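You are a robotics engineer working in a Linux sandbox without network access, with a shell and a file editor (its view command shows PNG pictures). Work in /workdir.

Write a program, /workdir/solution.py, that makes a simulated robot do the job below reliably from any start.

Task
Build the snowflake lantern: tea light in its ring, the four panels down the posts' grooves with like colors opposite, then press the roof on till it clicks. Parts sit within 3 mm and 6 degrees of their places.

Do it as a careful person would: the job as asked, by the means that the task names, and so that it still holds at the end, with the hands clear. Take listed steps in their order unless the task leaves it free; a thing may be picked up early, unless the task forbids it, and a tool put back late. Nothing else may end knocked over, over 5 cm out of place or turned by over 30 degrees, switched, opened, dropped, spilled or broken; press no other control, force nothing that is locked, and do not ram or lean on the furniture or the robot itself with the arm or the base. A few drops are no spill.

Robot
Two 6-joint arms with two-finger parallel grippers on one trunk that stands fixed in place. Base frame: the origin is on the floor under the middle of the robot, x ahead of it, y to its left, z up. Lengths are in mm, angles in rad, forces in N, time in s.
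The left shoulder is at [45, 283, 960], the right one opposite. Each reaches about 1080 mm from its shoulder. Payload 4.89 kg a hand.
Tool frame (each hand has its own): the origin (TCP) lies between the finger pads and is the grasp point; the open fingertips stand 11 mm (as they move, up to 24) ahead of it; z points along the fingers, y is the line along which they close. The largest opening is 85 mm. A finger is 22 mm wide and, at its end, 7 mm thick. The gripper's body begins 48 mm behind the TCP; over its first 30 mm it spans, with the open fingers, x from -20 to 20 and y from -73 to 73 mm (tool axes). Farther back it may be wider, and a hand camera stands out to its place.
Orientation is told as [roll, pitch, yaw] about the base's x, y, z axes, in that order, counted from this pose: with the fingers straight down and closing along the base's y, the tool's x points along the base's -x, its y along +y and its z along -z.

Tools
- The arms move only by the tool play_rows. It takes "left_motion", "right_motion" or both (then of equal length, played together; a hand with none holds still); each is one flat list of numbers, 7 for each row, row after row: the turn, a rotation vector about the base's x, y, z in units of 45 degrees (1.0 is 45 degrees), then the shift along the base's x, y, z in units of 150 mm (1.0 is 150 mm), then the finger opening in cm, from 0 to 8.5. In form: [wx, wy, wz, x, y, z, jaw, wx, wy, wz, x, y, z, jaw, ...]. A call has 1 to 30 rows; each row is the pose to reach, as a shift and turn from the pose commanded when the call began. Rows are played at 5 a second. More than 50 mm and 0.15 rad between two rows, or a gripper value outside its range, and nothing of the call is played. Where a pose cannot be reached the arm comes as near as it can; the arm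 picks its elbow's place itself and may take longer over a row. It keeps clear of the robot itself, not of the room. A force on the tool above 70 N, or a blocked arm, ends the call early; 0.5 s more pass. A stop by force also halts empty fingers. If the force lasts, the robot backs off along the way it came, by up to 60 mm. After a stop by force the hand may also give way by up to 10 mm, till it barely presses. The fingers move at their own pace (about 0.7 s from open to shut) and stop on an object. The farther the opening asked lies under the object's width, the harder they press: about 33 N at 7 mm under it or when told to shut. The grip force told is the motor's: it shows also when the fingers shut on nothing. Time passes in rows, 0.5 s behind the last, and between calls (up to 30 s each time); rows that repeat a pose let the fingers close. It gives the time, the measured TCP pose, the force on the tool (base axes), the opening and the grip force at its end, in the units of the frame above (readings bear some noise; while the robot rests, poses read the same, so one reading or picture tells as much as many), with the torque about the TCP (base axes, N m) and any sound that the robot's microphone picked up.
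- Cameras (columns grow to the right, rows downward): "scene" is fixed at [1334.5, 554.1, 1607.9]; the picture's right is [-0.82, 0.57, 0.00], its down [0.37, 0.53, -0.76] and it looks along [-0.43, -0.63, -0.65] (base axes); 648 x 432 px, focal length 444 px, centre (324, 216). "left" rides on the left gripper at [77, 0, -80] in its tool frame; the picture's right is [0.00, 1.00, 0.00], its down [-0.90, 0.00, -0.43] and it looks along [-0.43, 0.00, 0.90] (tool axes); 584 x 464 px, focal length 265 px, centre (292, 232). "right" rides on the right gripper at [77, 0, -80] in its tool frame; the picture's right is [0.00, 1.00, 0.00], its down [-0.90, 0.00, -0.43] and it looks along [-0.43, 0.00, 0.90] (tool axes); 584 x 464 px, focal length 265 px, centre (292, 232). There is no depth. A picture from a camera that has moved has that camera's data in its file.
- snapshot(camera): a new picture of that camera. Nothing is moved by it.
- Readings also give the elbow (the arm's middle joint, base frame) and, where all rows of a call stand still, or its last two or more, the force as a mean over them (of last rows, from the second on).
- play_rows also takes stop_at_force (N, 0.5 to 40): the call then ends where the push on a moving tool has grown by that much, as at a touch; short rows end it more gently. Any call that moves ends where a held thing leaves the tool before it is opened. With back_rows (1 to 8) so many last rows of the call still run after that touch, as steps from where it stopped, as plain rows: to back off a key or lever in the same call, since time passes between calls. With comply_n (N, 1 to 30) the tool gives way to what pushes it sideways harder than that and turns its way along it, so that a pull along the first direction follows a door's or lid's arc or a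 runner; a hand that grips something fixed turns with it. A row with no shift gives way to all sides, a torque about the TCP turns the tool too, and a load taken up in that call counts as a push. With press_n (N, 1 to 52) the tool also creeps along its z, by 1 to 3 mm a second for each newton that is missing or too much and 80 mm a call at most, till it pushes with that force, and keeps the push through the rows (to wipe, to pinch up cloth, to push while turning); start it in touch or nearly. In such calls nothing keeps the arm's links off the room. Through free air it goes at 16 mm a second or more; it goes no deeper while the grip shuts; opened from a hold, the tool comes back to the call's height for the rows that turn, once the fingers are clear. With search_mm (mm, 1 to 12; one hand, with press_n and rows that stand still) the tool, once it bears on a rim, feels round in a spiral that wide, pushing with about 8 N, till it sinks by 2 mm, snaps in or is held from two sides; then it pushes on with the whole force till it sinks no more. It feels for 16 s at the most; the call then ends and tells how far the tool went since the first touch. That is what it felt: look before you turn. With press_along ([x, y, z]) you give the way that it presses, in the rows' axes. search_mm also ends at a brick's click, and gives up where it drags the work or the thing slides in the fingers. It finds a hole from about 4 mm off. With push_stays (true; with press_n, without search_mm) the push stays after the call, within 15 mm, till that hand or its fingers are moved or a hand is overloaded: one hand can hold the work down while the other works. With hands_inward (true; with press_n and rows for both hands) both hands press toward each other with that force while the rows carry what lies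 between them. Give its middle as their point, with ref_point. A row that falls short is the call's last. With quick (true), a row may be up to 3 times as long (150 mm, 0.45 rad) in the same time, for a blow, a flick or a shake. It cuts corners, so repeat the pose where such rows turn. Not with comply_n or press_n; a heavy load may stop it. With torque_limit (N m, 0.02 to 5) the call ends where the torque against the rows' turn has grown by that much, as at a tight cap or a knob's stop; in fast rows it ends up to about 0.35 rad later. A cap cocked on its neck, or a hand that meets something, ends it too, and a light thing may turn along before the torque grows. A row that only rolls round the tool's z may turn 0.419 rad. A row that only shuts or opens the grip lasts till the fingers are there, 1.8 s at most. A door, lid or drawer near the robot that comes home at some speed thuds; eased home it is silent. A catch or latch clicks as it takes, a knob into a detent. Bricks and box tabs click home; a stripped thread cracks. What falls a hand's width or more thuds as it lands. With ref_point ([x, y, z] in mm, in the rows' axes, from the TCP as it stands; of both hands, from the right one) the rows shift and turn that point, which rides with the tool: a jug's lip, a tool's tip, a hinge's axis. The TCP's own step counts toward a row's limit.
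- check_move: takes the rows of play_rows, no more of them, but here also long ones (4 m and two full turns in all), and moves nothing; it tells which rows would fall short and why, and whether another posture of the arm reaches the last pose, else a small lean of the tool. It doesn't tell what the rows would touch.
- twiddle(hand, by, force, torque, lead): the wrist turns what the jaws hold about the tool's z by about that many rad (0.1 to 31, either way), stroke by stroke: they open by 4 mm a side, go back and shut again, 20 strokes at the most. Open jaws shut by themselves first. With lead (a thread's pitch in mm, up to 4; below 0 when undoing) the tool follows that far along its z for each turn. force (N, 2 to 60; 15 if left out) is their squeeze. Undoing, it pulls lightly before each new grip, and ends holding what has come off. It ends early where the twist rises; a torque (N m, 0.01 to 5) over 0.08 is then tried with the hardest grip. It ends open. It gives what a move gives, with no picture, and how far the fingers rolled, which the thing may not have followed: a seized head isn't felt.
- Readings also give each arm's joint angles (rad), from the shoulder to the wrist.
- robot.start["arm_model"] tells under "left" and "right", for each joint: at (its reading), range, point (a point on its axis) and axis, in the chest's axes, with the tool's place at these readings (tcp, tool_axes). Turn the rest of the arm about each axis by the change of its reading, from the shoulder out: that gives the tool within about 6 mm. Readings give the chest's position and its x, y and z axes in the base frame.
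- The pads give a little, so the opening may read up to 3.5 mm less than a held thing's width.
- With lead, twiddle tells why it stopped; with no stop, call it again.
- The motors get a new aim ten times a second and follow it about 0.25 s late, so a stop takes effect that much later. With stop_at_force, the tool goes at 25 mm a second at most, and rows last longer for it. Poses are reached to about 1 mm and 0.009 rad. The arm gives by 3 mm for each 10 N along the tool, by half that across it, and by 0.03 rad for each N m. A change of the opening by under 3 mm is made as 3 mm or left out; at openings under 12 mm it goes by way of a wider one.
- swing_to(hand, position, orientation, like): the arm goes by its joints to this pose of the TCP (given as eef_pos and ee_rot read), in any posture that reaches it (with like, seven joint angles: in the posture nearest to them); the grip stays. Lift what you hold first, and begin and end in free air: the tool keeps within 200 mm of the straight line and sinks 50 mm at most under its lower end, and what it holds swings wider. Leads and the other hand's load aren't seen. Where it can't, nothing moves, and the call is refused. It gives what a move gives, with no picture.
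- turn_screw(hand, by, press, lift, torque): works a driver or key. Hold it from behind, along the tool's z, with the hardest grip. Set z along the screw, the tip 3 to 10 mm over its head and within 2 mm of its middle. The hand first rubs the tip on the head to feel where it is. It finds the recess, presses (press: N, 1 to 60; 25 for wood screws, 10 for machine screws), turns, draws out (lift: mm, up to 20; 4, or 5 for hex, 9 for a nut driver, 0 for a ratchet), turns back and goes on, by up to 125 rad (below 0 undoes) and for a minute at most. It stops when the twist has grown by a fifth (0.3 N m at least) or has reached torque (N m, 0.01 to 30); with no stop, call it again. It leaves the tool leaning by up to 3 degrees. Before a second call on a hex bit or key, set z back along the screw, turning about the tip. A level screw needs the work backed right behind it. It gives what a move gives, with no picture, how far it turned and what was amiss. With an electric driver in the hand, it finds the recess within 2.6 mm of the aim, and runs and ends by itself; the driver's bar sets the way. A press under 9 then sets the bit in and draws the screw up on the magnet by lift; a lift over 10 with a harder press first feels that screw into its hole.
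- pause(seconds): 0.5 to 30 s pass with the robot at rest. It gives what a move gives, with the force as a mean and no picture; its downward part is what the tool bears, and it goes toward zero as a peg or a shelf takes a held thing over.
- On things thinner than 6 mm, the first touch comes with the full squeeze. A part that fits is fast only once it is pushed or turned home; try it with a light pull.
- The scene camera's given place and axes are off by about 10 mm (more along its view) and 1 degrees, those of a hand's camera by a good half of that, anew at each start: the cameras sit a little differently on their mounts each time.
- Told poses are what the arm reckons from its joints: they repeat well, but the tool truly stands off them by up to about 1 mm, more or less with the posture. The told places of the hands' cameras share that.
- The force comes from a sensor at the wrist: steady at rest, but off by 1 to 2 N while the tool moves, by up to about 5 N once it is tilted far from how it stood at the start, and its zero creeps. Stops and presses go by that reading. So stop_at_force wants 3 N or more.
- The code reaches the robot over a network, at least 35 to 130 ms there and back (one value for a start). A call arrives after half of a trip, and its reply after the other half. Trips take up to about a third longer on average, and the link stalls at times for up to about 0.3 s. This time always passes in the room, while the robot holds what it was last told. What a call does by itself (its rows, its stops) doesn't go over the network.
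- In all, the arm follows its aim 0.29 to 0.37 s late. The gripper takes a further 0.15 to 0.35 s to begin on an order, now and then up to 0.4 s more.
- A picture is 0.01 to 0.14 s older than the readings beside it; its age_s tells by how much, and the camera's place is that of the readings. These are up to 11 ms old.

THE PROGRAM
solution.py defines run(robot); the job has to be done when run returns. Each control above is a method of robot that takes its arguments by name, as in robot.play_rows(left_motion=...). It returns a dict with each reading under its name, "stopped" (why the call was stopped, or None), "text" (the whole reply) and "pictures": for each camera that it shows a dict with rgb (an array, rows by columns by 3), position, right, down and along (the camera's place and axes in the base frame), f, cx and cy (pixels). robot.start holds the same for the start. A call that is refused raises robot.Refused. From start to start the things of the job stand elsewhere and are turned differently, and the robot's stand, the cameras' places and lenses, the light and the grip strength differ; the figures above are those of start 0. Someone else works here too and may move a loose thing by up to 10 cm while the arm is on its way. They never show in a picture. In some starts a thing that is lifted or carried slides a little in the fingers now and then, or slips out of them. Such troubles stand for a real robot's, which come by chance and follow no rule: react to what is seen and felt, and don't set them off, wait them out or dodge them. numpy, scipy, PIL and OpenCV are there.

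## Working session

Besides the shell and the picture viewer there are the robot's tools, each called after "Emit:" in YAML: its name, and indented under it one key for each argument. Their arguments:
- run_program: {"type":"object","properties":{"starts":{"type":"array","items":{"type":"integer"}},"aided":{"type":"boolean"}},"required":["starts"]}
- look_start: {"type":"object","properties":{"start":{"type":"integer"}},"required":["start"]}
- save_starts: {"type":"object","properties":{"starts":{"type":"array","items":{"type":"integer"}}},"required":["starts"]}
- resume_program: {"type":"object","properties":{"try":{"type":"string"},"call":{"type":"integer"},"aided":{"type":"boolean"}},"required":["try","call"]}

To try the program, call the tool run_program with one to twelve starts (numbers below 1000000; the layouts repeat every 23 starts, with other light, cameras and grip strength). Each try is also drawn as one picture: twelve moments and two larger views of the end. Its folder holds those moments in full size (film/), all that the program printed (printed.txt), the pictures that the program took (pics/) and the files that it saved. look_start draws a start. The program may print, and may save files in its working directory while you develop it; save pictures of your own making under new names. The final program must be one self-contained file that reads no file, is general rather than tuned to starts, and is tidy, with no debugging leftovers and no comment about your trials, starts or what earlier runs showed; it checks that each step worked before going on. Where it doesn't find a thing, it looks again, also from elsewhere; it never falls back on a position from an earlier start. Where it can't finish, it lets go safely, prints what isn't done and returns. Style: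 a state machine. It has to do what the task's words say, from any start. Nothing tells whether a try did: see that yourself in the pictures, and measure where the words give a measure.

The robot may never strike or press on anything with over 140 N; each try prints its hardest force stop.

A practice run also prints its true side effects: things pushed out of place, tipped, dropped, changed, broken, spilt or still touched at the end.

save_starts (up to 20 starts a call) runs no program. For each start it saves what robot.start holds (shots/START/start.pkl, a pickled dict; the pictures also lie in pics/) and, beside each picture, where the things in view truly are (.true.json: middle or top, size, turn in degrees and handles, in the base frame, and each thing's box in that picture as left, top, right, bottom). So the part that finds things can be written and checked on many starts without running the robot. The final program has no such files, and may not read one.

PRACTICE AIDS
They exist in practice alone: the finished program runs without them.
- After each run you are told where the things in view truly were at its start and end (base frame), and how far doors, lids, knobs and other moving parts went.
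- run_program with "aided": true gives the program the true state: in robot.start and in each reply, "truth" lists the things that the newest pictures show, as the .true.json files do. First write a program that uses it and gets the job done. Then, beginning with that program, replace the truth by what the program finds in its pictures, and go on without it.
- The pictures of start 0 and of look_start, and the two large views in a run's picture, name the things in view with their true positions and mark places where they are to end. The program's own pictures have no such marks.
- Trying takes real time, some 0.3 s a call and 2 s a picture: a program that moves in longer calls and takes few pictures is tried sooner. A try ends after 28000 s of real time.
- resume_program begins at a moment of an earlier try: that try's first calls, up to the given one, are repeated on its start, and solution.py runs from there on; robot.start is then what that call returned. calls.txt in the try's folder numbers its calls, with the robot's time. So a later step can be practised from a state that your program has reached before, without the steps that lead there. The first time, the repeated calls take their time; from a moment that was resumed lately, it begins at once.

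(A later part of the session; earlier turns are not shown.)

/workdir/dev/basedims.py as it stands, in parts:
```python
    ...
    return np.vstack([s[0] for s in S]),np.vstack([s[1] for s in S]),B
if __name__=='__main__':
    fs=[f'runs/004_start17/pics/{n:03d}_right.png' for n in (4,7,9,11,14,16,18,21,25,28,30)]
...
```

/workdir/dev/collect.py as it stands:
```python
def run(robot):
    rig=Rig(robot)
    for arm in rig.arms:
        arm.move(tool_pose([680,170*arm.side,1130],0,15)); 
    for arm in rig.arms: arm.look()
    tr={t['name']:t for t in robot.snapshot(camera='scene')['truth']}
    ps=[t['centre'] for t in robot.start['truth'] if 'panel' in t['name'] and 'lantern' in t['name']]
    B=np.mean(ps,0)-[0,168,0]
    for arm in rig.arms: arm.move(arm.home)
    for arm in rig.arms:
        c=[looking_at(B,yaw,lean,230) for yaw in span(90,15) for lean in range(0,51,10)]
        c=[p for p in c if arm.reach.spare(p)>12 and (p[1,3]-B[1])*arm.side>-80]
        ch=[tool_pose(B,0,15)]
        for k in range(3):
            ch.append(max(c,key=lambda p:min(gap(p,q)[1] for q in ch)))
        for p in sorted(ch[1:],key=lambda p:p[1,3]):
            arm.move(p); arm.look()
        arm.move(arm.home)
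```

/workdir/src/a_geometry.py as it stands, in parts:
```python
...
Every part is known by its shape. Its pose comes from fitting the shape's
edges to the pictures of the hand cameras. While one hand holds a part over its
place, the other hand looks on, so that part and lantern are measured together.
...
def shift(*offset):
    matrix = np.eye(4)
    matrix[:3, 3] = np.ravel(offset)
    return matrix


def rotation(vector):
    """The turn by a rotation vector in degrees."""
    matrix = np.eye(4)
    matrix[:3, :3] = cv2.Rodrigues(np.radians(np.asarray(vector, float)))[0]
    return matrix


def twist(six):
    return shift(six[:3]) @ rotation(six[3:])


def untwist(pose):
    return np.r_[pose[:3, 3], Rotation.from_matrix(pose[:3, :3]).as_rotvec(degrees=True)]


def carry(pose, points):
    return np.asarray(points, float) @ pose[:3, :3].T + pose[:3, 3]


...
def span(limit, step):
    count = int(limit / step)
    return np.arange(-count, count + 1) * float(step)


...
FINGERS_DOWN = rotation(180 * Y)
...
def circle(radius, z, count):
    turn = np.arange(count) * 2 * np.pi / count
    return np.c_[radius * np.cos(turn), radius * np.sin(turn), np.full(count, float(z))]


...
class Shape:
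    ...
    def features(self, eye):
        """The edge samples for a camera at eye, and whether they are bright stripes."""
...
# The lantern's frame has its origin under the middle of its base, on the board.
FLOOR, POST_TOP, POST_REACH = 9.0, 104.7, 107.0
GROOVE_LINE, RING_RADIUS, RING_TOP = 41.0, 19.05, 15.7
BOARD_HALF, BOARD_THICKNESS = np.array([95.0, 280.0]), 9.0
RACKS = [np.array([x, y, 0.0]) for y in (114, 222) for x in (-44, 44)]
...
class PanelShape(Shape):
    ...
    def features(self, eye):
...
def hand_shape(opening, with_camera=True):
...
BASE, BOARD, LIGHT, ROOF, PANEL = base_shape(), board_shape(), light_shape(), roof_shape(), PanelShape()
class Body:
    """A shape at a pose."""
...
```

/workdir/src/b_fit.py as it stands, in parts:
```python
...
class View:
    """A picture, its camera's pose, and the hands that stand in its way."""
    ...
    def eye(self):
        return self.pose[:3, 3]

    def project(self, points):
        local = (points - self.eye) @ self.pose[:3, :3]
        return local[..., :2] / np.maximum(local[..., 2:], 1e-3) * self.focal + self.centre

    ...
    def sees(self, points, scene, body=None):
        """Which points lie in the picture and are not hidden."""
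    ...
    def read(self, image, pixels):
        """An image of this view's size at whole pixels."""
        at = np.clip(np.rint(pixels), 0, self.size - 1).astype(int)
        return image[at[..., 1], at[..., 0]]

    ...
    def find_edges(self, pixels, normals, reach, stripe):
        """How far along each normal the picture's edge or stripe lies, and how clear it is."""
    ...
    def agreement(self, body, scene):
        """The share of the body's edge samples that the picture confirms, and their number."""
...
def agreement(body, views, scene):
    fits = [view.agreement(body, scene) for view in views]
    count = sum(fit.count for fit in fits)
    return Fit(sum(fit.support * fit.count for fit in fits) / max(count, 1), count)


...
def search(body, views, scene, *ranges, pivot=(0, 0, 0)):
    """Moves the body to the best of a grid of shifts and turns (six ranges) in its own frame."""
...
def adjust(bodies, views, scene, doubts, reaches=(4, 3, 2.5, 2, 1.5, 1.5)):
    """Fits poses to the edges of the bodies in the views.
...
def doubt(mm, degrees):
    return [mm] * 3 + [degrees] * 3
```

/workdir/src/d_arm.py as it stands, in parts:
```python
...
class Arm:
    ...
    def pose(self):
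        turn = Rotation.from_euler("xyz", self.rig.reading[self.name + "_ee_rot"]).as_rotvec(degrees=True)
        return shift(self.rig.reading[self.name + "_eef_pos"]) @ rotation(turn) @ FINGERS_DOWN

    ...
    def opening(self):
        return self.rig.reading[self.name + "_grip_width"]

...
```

View /workdir/v/a.png

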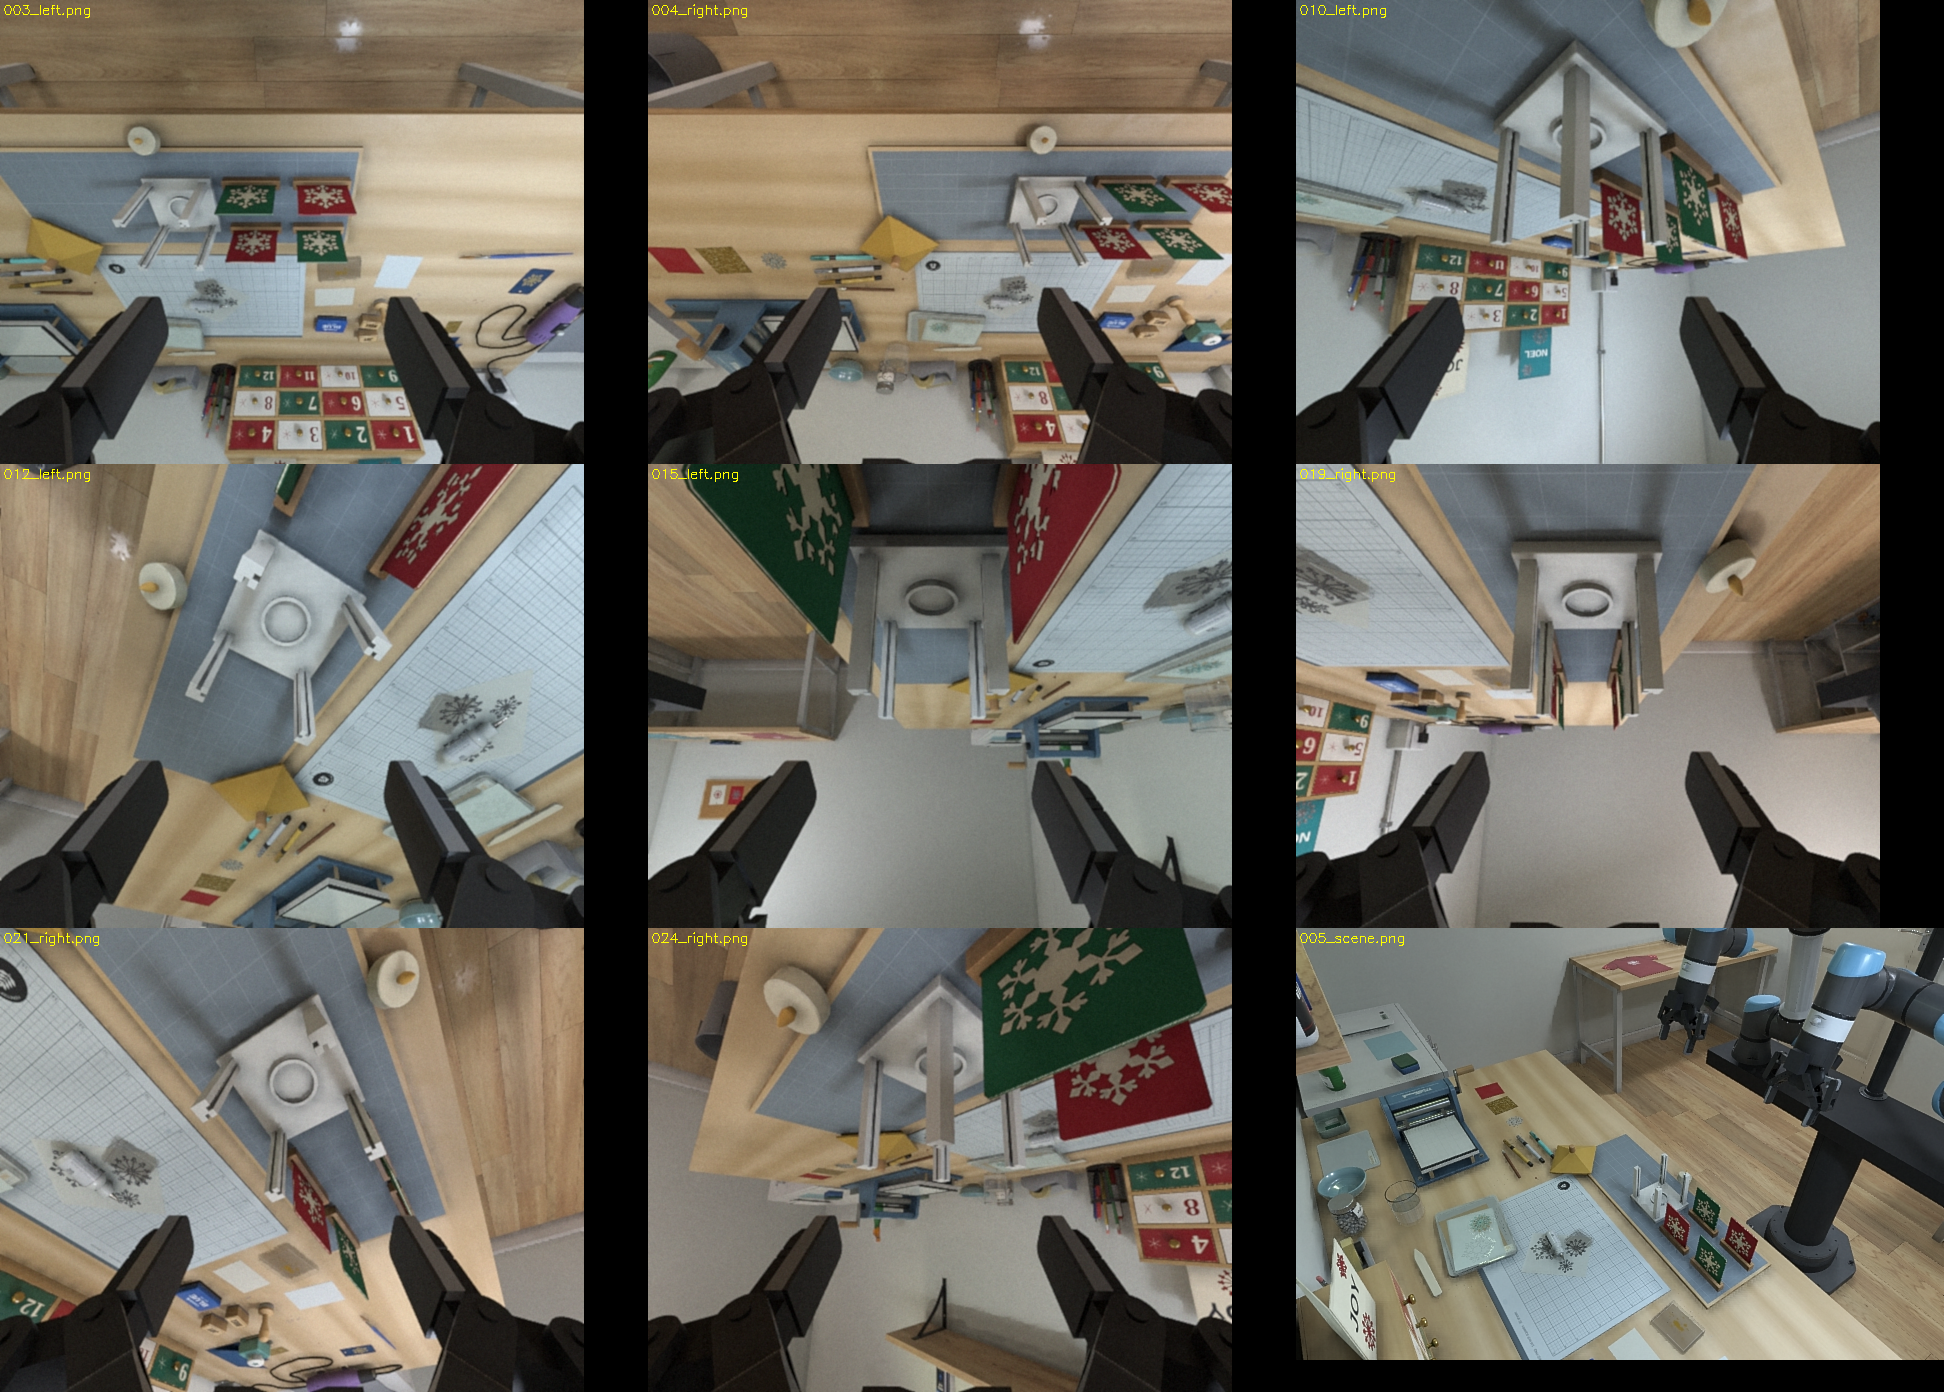

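```bash
cd /workdir && cat > dev/lib.py <<'E'
import glob,pickle,sys,time,json,os
_src=''.join(open(f).read() for f in sorted(glob.glob('/workdir/src/*.py')))
open('/tmp/_built.py','w').write(_src)
exec(compile(_src,'/tmp/_built.py','exec'))
np.set_printoptions(precision=2,suppress=True,linewidth=170)
def load(d):
    log=pickle.load(open(d+'/log.pkl','rb'))
    for n,kw,r in log:
        if isinstance(r,dict):
            for p in r['pictures'].values():
                if p['rgb'].ndim<3: p['rgb']=cv2.imdecode(p['rgb'],1)
    return log
def pose_of(r,name):
    turn=Rotation.from_euler("xyz",r[name+"_ee_rot"]).as_rotvec(degrees=True)
    return shift(r[name+"_eef_pos"])@rotation(turn)@FINGERS_DOWN
def views_of(log,mounts=None):
    out=[];last=None
    for i,(n,kw,r) in enumerate(log):
        if not isinstance(r,dict): continue
        if 'left_eef_pos' in r: last=r
        if n=='snapshot':
            c=kw['camera']
            hands=[Body(hand_shape(round(last[a+'_grip_width']),a!=c),pose_of(last,a)) for a in('left','right')]
            v=View(r['pictures'][c],(mounts or {}).get(c,np.eye(4)),hands); v.cam=c; v.i=i; v.reading=last; v.truth=r.get('truth'); v.raw=r['pictures'][c]['rgb']
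            out.append(v)
    return out
def draw(v,bodies=(),scene=(),centre=None,half=None,sc=3,text=''):
    im=np.clip(v.rgb,0,255).astype(np.uint8)[...,::-1]
    x0=y0=0
    if centre is not None:
        c=v.project(np.asarray(centre,float)); x0,y0=int(c[0]-half),int(c[1]-half)
        im=cv2.warpAffine(im,np.float32([[1,0,-x0],[0,1,-y0]]),(2*half,2*half))
    im=cv2.resize(im,None,fx=sc,fy=sc,interpolation=cv2.INTER_CUBIC)
    for b in bodies:
        _,px,nr,st=v.features(b,scene)
        if len(px):
            off,s=v.find_edges(px,nr,1.5,st)
            for p,o,k in zip(px,off,s):
                q=((p-[x0,y0]+0.5)*sc-0.5)
                cv2.circle(im,(int(q[0]*16),int(q[1]*16)),14,(255,255,0) if abs(o)<0.8 and k>0 else (255,0,255),-1,cv2.LINE_AA,4)
    cv2.putText(im,text,(3,14),0,0.45,(0,255,255),1)
    return im
def sheet(ims,cols,out='v/a.png'):
    h=max(i.shape[0] for i in ims); w=max(i.shape[1] for i in ims)
    ims=[cv2.copyMakeBorder(i,0,h-i.shape[0],0,w-i.shape[1],0) for i in ims]
    while len(ims)%cols: ims.append(ims[0]*0)
    cv2.imwrite(out,np.vstack([np.hstack(ims[i:i+cols]) for i in range(0,len(ims),cols)]))
DATA=sorted(glob.glob('/workdir/runs/00[78]_*'),key=lambda d:int(d.split('start')[1]))
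def truth(log,name):
    return [t for t in log[0][2]['truth'] if name in t['name']]
E
python3 - <<'E'
import sys; sys.path.insert(0,'dev')
from lib import *
ims=[]
for d in DATA:
    v=views_of(load(d))[1]
    ims.append(cv2.resize(draw(v,sc=1)[60:360],None,fx=.85,fy=.85,interpolation=cv2.INTER_AREA)); cv2.putText(ims[-1],d.split('start')[1],(3,14),0,0.5,(0,255,255),1)
sheet(ims,4)
E
```

```text
(no output)
```

View /workdir/v/a.png

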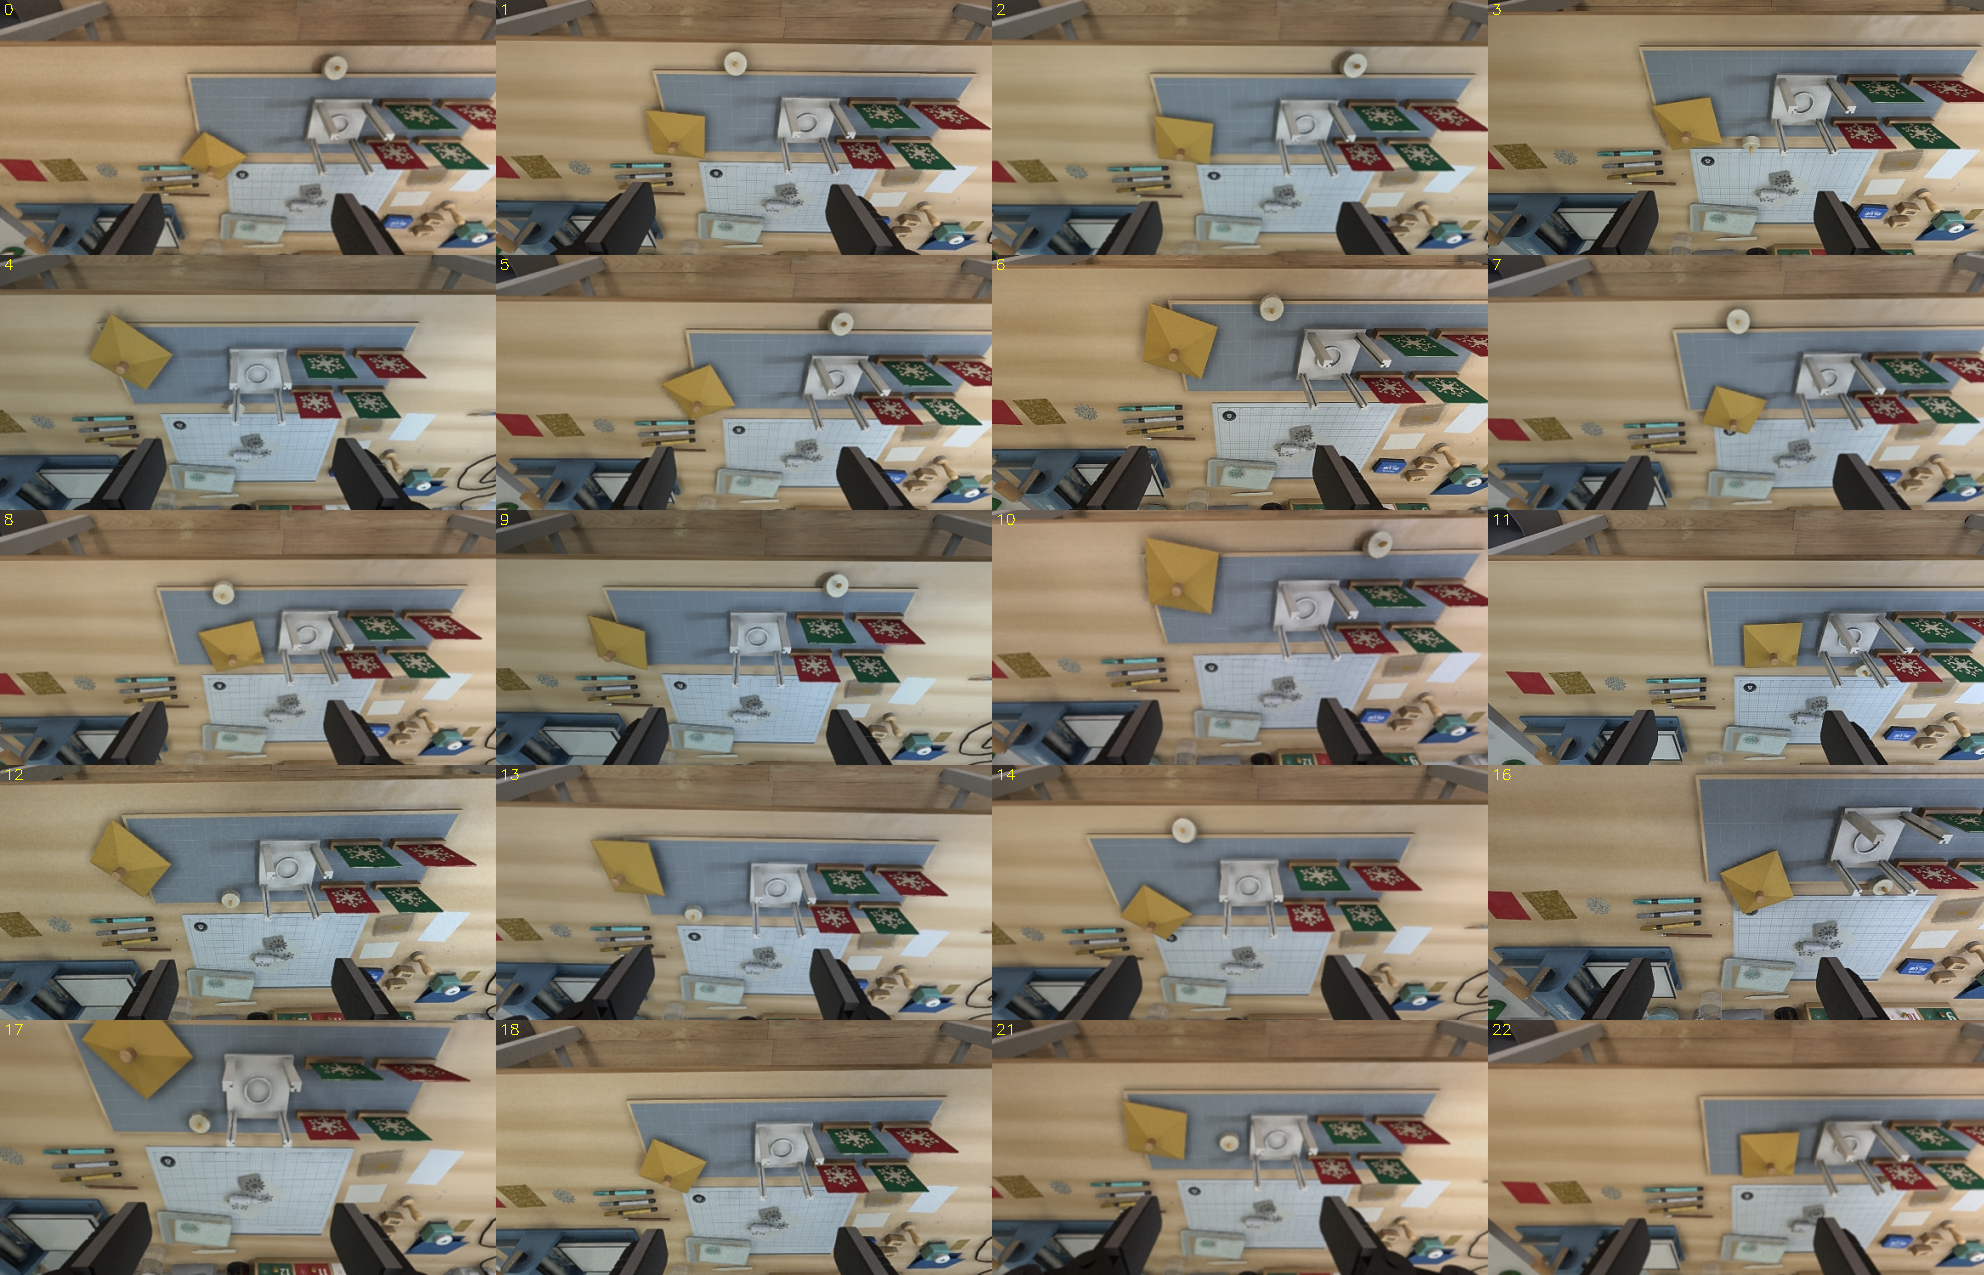

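```bash
cd /workdir && cat > dev/t_cal.py <<'E'
import sys; sys.path.insert(0,'dev')
from lib import *
def true_base(log):
    ps=[t['centre'] for t in truth(log,'lantern panel')]
    b=truth(log,'lantern base')
    c=b[0]['centre'] if b else np.mean(ps,0)-[0,168,0]
    return shift(c[0],c[1],809)
def scene_of(B):
    return [Body(BOARD,B)]+[Body(PANEL,B@shift(r+[0,0,0.2])@rotation(90*Z)) for r in RACKS]
if __name__=='__main__':
  out={}
  for d in DATA:
    log=load(d); vs=views_of(log); B=true_base(log)
    res={}
    for v in vs:
        if v.cam=='scene': continue
        t0=time.time()
        base=Body(BASE,B.copy()); sc=scene_of(B)
        # search in the camera's frame
        cam=Body(BASE,B.copy())
        s=search(base,[v],sc,span(18,2),span(18,2),span(15,3),[0],[0],[0])
        v.pose=B@inv(base.pose)@v.pose; base.pose=B.copy()
        C=adjust([base],[v],sc,{v:doubt(10,1.5)},(3,2.5,2,2,1.5,1.5,1.5))
        f=v.agreement(base,sc)
        res.setdefault(v.cam,[]).append((v,C,f))
    line_=d.split('start')[1]
    out[d]={}
    for c,l in res.items():
        def r(p):
            M=twist(p[:6]); D=B@twist(p[6:])@inv(B)
            return np.concatenate([np.linalg.solve(np.linalg.cholesky(C+np.diag([.3]*3+[.05]*3)**2),untwist(inv(D@v.pose)@v.told@M)) for v,C,f in l])
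        s=least_squares(r,np.zeros(12))
        sd=np.sqrt(np.diag(inv(s.jac.T@s.jac)))
        print(line_,c[0],'M',s.x[:6],'B',s.x[6:],'chi %.1f'%(2*s.cost),'sup',np.array([f.support for v,C,f in l]))
        out[d][c]=twist(s.x[:6])
  print(sd)
  pickle.dump(out,open('dev/mounts.pkl','wb'))
E
time python3 dev/t_cal.py
```

```text
0 l M [ 6.56  1.08 11.82  0.86 -0.17  0.06] B [-0.5  -0.03  3.26  0.08  0.03  0.  ] chi 5.0 sup [0.86 0.91 0.93 0.79]
0 r M [ 1.45  0.49  1.72 -0.03 -0.34 -0.02] B [-0.49  0.93  2.55 -0.03  0.08  0.07] chi 2.9 sup [0.83 0.76 0.96 0.91]
1 l M [-1.5   4.49 -1.57  0.64 -0.19  0.26] B [-0.62 -0.25  2.37  0.05  0.08  0.01] chi 6.3 sup [0.9  0.92 0.94 0.83]
1 r M [ 1.55  5.57  4.78  0.28 -0.02 -0.69] B [-0.37  0.36  1.61  0.01  0.05  0.  ] chi 5.2 sup [0.86 0.82 0.92 0.95]
2 l M [-1.3   3.64  1.4  -0.47  0.07 -0.43] B [ 0.71  1.17  4.57 -0.05  0.02  0.04] chi 6.9 sup [0.89 0.92 0.95 0.79]
2 r M [-4.4  -2.92  6.74 -0.08 -0.01 -0.26] B [-0.08 -0.12  2.05 -0.12  0.08  0.12] chi 16.6 sup [0.87 0.74 0.9  0.89]
3 l M [-0.85  0.32  1.31 -0.16  0.29 -0.26] B [ 0.45 -0.23  1.72 -0.01 -0.01 -0.02] chi 2.8 sup [0.95 0.94 0.93 0.82]
3 r M [ 0.07 -1.   -5.81 -0.12 -0.01 -0.18] B [ 0.49 -0.04  1.77 -0.04 -0.1   0.12] chi 3.9 sup [0.91 0.78 0.89 0.95]
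4 l M [1.73 2.23 6.87 0.16 0.28 0.43] B [ 0.55  0.01  3.34 -0.07 -0.05 -0.04] chi 4.5 sup [0.84 0.89 0.91 0.78]
4 r M [-1.7   3.34  2.17 -0.84  0.56  0.  ] B [-0.02 -0.67  1.95 -0.07  0.   -0.01] chi 5.6 sup [0.9  0.81 0.92 0.92]
5 l M [ 0.59 -4.7   3.08 -0.12 -0.52  0.6 ] B [-0.48 -0.35  1.96  0.01  0.04  0.04] chi 6.2 sup [0.9  0.96 0.97 0.84]
5 r M [-7.48  0.14 -2.58  0.2   0.35 -0.17] B [ 0.18 -0.18  2.13  0.   -0.08  0.03] chi 2.5 sup [0.91 0.82 0.96 0.95]
6 l M [ -3.81   1.23 -11.9    0.36   0.09  -0.06] B [ 0.39 -0.08  2.29 -0.05  0.04  0.  ] chi 15.9 sup [0.83 0.89 0.82 0.74]
6 r M [ 3.86  0.97 -1.73  0.23  0.29  0.21] B [ 0.79 -0.36  1.3  -0.04 -0.04 -0.03] chi 12.8 sup [0.95 0.81 0.91 0.93]
7 l M [-4.9   5.    8.85 -0.02 -0.73 -0.3 ] B [ 0.12  0.67  2.75  0.06 -0.02 -0.07] chi 2.2 sup [0.93 0.94 0.98 0.85]
7 r M [-2.94 -1.03  9.9   0.08 -0.01  0.55] B [ 0.    0.02  2.09 -0.01 -0.02 -0.03] chi 3.2 sup [0.88 0.77 0.96 0.91]
8 l M [-0.13  5.81  5.54  0.22 -0.53 -0.34] B [ 0.52 -0.58  2.93 -0.01 -0.05 -0.17] chi 7.1 sup [0.87 0.92 0.93 0.8 ]
8 r M [ 0.67 -0.57 -5.79  0.18  0.51  0.29] B [ 0.55  0.46  1.67 -0.   -0.1  -0.03] chi 15.5 sup [0.87 0.79 0.9  0.93]
9 l M [-2.1  -1.2  -6.85 -0.43 -0.13 -0.02] B [ 0.79 -0.89  3.52 -0.02 -0.1  -0.07] chi 9.7 sup [0.89 0.92 0.96 0.79]
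9 r M [-1.27 -3.94 -3.76  0.18 -0.4  -0.49] B [ 0.25 -0.11  1.32 -0.02 -0.09 -0.03] chi 5.2 sup [0.88 0.78 0.89 0.93]
10 l M [ 1.55 -1.92  2.91 -0.11  0.14 -0.14] B [ 0.6   0.16  0.82 -0.02 -0.02  0.03] chi 3.7 sup [0.94 0.95 0.93 0.85]
10 r M [ 0.49 -0.8  -7.31 -0.84  0.11  0.48] B [-0.04 -0.41  2.84 -0.12 -0.05  0.22] chi 11.7 sup [0.87 0.76 0.88 0.92]
11 l M [ -0.43  -0.05 -10.28  -0.13  -0.74  -0.17] B [-0.28 -0.12  2.57 -0.02 -0.02 -0.03] chi 5.6 sup [0.88 0.93 0.91 0.85]
11 r M [-0.74 -2.67 -1.1   0.65 -0.34 -0.13] B [-0.43 -0.42  1.34 -0.1   0.06  0.01] chi 3.2 sup [0.93 0.8  0.98 0.95]
12 l M [-6.42 -2.56  1.05 -0.11 -0.61 -0.08] B [-0.7  -0.54  1.64  0.09  0.11 -0.14] chi 6.8 sup [0.91 0.96 0.96 0.86]
12 r M [-2.98 -2.61 -8.23 -0.03 -0.18  0.57] B [-0.41  0.55  1.69 -0.06  0.02  0.03] chi 5.8 sup [0.92 0.79 0.9  0.93]
13 l M [-3.25  1.05  0.22  0.87  0.52  0.43] B [ 0.58 -0.67  2.61 -0.06 -0.09  0.01] chi 2.7 sup [0.93 0.92 0.95 0.83]
13 r M [ 6.13  2.83 -6.2  -0.34 -0.03 -0.85] B [ 1.19 -0.59  2.67 -0.13 -0.27  0.08] chi 14.0 sup [0.89 0.83 0.91 0.97]
14 l M [ 4.54 -3.11  4.24 -0.15  0.35  0.3 ] B [-0.07 -0.49  2.18 -0.09 -0.02  0.07] chi 7.1 sup [0.9  0.93 0.96 0.85]
14 r M [ 3.81  2.87  9.96 -0.21  0.12 -0.08] B [ 0.04 -0.41  2.05 -0.12 -0.04  0.18] chi 10.0 sup [0.86 0.76 0.91 0.92]
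16 l M [ 0.4   0.41 -4.1   0.27 -0.14  0.05] B [-0.19  0.29  2.7  -0.01 -0.02 -0.22] chi 5.2 sup [0.9  0.91 0.86 0.75]
16 r M [ 0.73  0.51 -1.34  0.54  0.01  0.22] B [ 0.5  -0.08  1.98 -0.   -0.05 -0.01] chi 1.7 sup [0.94 0.8  0.91 0.94]
17 l M [ 0.26  0.49  7.94  0.19 -0.3   0.18] B [-0.44  0.55  1.96  0.05 -0.04  0.  ] chi 3.6 sup [0.85 0.93 0.92 0.82]
17 r M [ 2.76  7.37  9.39  0.46  0.13 -0.28] B [ 0.4   0.25  2.02  0.01 -0.04  0.05] chi 7.3 sup [0.86 0.81 0.91 0.88]
18 l M [ 1.12  0.06 10.   -0.05 -0.6   0.09] B [-0.09 -0.77  2.78 -0.04 -0.08 -0.06] chi 5.3 sup [0.92 0.91 0.97 0.82]
18 r M [-2.75 -6.84  1.75  0.17 -0.07  0.59] B [ 0.12 -0.3   1.86 -0.06 -0.06  0.06] chi 7.9 sup [0.87 0.81 0.9  0.93]
21 l M [-0.56  3.77 11.36 -0.08  0.25  0.85] B [ 0.48  0.6   2.65 -0.02 -0.09  0.05] chi 6.0 sup [0.94 0.94 0.96 0.83]
21 r M [ 0.3   7.87 -4.99 -0.12 -0.2  -0.07] B [ 0.17  0.33  2.56 -0.03 -0.07  0.12] chi 11.6 sup [0.81 0.71 0.87 0.89]
22 l M [-0.08  7.17  9.17  0.08 -0.25 -0.14] B [ 0.61  0.32  2.96 -0.02 -0.08 -0.04] chi 3.5 sup [0.91 0.95 0.95 0.87]
22 r M [ 2.7  -2.11 -0.52  0.22  0.1   0.1 ] B [-0.31  0.29  1.86 -0.01  0.02 -0.01] chi 7.1 sup [0.78 0.72 0.91 0.87]
[0.49 1.09 0.44 0.06 0.11 0.07 0.26 0.27 1.12 0.06 0.06 0.13]
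real	0m20.544s
user	0m20.272s
sys	0m0.428s
```

```bash
cd /workdir && sed -i 's/^FLOOR, POST_TOP, POST_REACH = 9.0, 104.7, 107.0/FLOOR, POST_TOP = 11.3, 107.0/; s/41.0, 19.05, 15.7/41.0, 19.05, 18.0/' src/a_geometry.py && python3 dev/t_cal.py | awk '{print}' | tail -7 && grep -n "panel" runs/006_start17/printed.txt | tail -8; python3 - <<'E'
import sys; sys.path.insert(0,'dev')
from t_cal import *
M=pickle.load(open('dev/mounts.pkl','rb'))
ims=[]
for d,idx in ((DATA[3],[3,6,7]),(DATA[12],[3,6,7])):
    log=load(d); vs=views_of(log,M[d]); B=true_base(log); sc=scene_of(B)
    for i in idx:
        v=vs[i]; base=Body(BASE,B.copy()); adjust([base],[v],sc,{v:doubt(2,.3)})
        ims.append(draw(v,[base],sc,carry(B,[0,0,30]),110,3))
sheet(ims,3)
E
```

```text
18 l M [ 1.11  0.03 10.   -0.06 -0.6   0.09] B [-0.09 -0.77  0.45 -0.04 -0.08 -0.05] chi 5.5 sup [0.92 0.91 0.97 0.82]
18 r M [-2.75 -6.84  1.75  0.17 -0.07  0.6 ] B [ 0.12 -0.3  -0.44 -0.06 -0.06  0.06] chi 8.0 sup [0.87 0.81 0.9  0.93]
21 l M [-0.55  3.76 11.36 -0.08  0.25  0.85] B [ 0.48  0.6   0.34 -0.02 -0.1   0.05] chi 6.0 sup [0.94 0.94 0.96 0.83]
21 r M [ 0.29  7.92 -5.14 -0.14 -0.18 -0.12] B [ 0.21  0.34  0.39 -0.05 -0.08  0.18] chi 16.0 sup [0.81 0.69 0.87 0.89]
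22 l M [-0.08  7.16  9.17  0.08 -0.25 -0.14] B [ 0.61  0.32  0.65 -0.02 -0.08 -0.04] chi 3.4 sup [0.91 0.95 0.95 0.87]
22 r M [ 2.71 -2.16 -0.56  0.21  0.1   0.1 ] B [-0.33  0.29 -0.45 -0.01  0.02 -0.02] chi 8.4 sup [0.78 0.71 0.91 0.87]
[0.49 1.09 0.44 0.06 0.11 0.07 0.26 0.27 1.12 0.06 0.06 0.13]
53:[{'name': 'battery tea light', 'centre': [800.0, -253.0, 826.0], 'size': [36.0, 36.0, 35.0], 'yaw': 81.0, 'tilt': 0, 'foot_top_z': [809.0, 844.0]}, {'name': 'red lantern panel', 'centre': [695.0, 72.0, 856.0], 'size': [76.0, 2.0, 94.0], 'yaw': -90.0, 'tilt': 0, 'foot_top_z': [809.0, 903.0]}, {'name': 'green lantern panel', 'centre': [783.0, 72.0, 856.0], 'size': [76.0, 2.0, 94.0], 'yaw': -90.0, 'tilt': 0, 'foot_top_z': [809.0, 903.0]}, {'name': 'red lantern panel', 'centre': [782.0, -36.0, 856.0], 'size': [76.0, 2.0, 94.0], 'yaw': -90.0, 'tilt': 2, 'foot_top_z': [809.0, 903.0]}, {'name': 'green lantern panel', 'centre': [738.0, -109.0, 965.0], 'size': [76.0, 2.0, 94.0], 'yaw': 0.0, 'tilt': 0, 'foot_top_z': [918.0, 1012.0]}, {'name': 'lantern roof', 'centre': [679.0, -328.0, 837.0], 'size': [112.0, 112.0, 57.0], 'yaw': 37.0, 'tilt': 0, 'foot_top_z': [809.0, 866.0]}, {'name': 'lantern base', 'centre': [738.0, -150.0, 862.0], 'size': [104.0, 104.0, 107.0], 'yaw': -90.0, 'tilt': 0, 'foot_top_z': [809.0, 916.0]}]
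```

View /workdir/v/a.png

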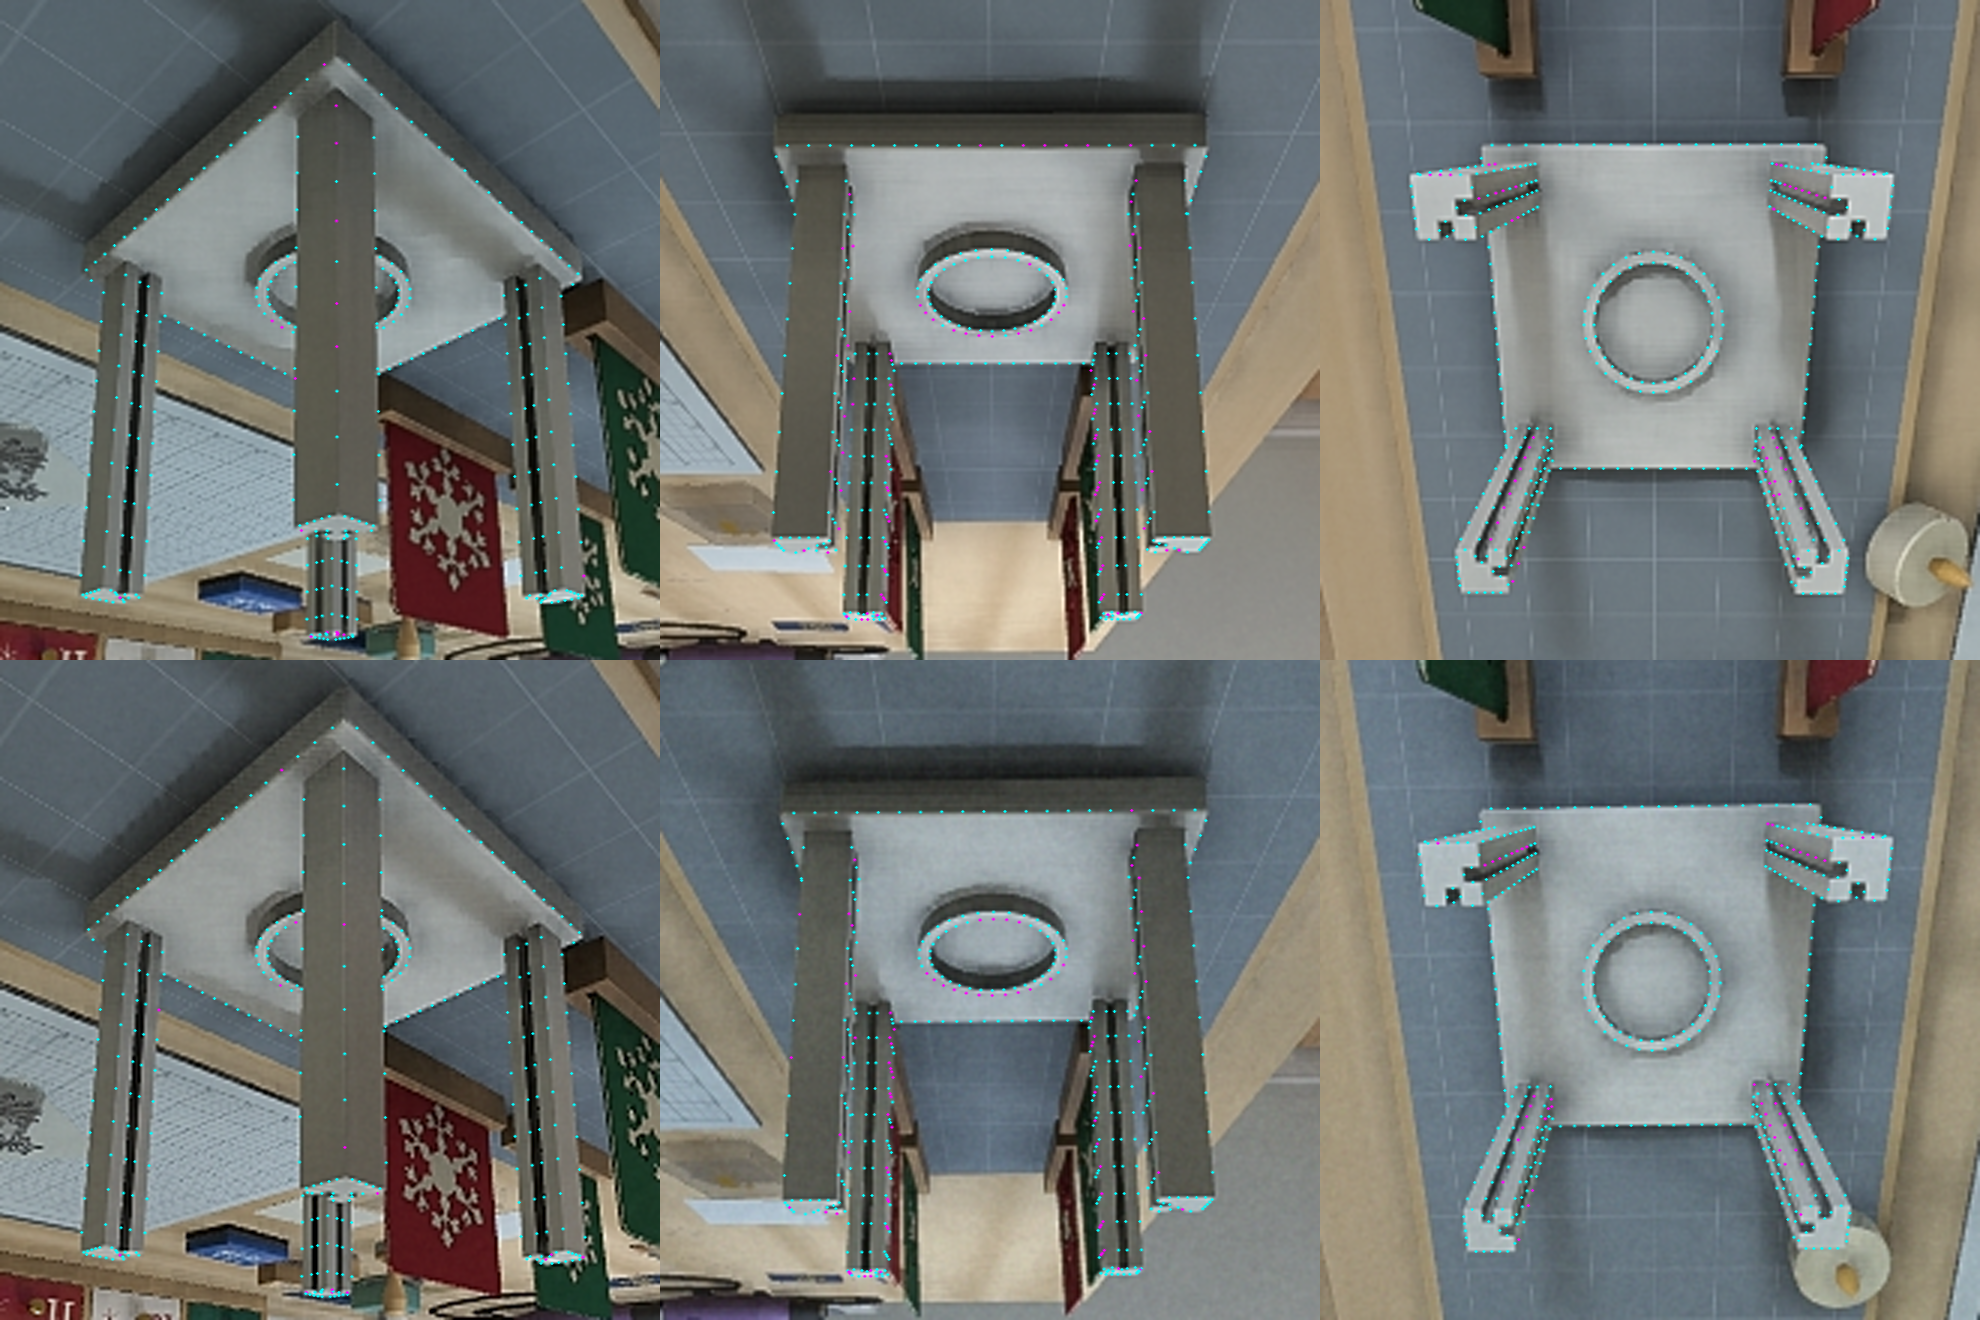

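```bash
cd /workdir && python3 - <<'E'
import sys; sys.path.insert(0,'dev')
from t_cal import *
M=pickle.load(open('dev/mounts.pkl','rb'))
# closest views of the light and of the roof over all logs
L=[];R=[]
for d in DATA:
    log=load(d); vs=[v for v in views_of(log,M[d]) if v.cam!='scene']
    for name,l in (('tea light',L),('roof',R)):
        t=truth(log,name)
        if not t: continue
        c=np.array(t[0]['centre'])
        for v in vs:
            p=v.project(c)
            if (p>50).all() and (p<v.size-50).all() and v.sees(c[None],[Body(BASE,true_base(log))]+scene_of(true_base(log))[1:])[0]:
                l.append((norm(c-v.eye),d.split('start')[1],v,c,t[0]))
L.sort(key=lambda a:a[0]); R.sort(key=lambda a:a[0])
ims=[draw(v,centre=c,half=int(30*v.focal/dist*1.3),sc=300/(2*int(30*v.focal/dist*1.3)),text='%s d%d t%d'%(s,dist,t['tilt'])) for dist,s,v,c,t in L[:12]]
ims+=[draw(v,centre=c,half=int(80*v.focal/dist*1.3),sc=300/(2*int(80*v.focal/dist*1.3)),text='%s d%d t%d'%(s,dist,t['tilt'])) for dist,s,v,c,t in R[:12]]
sheet(ims,6)
E
```

```text
(no output)
```

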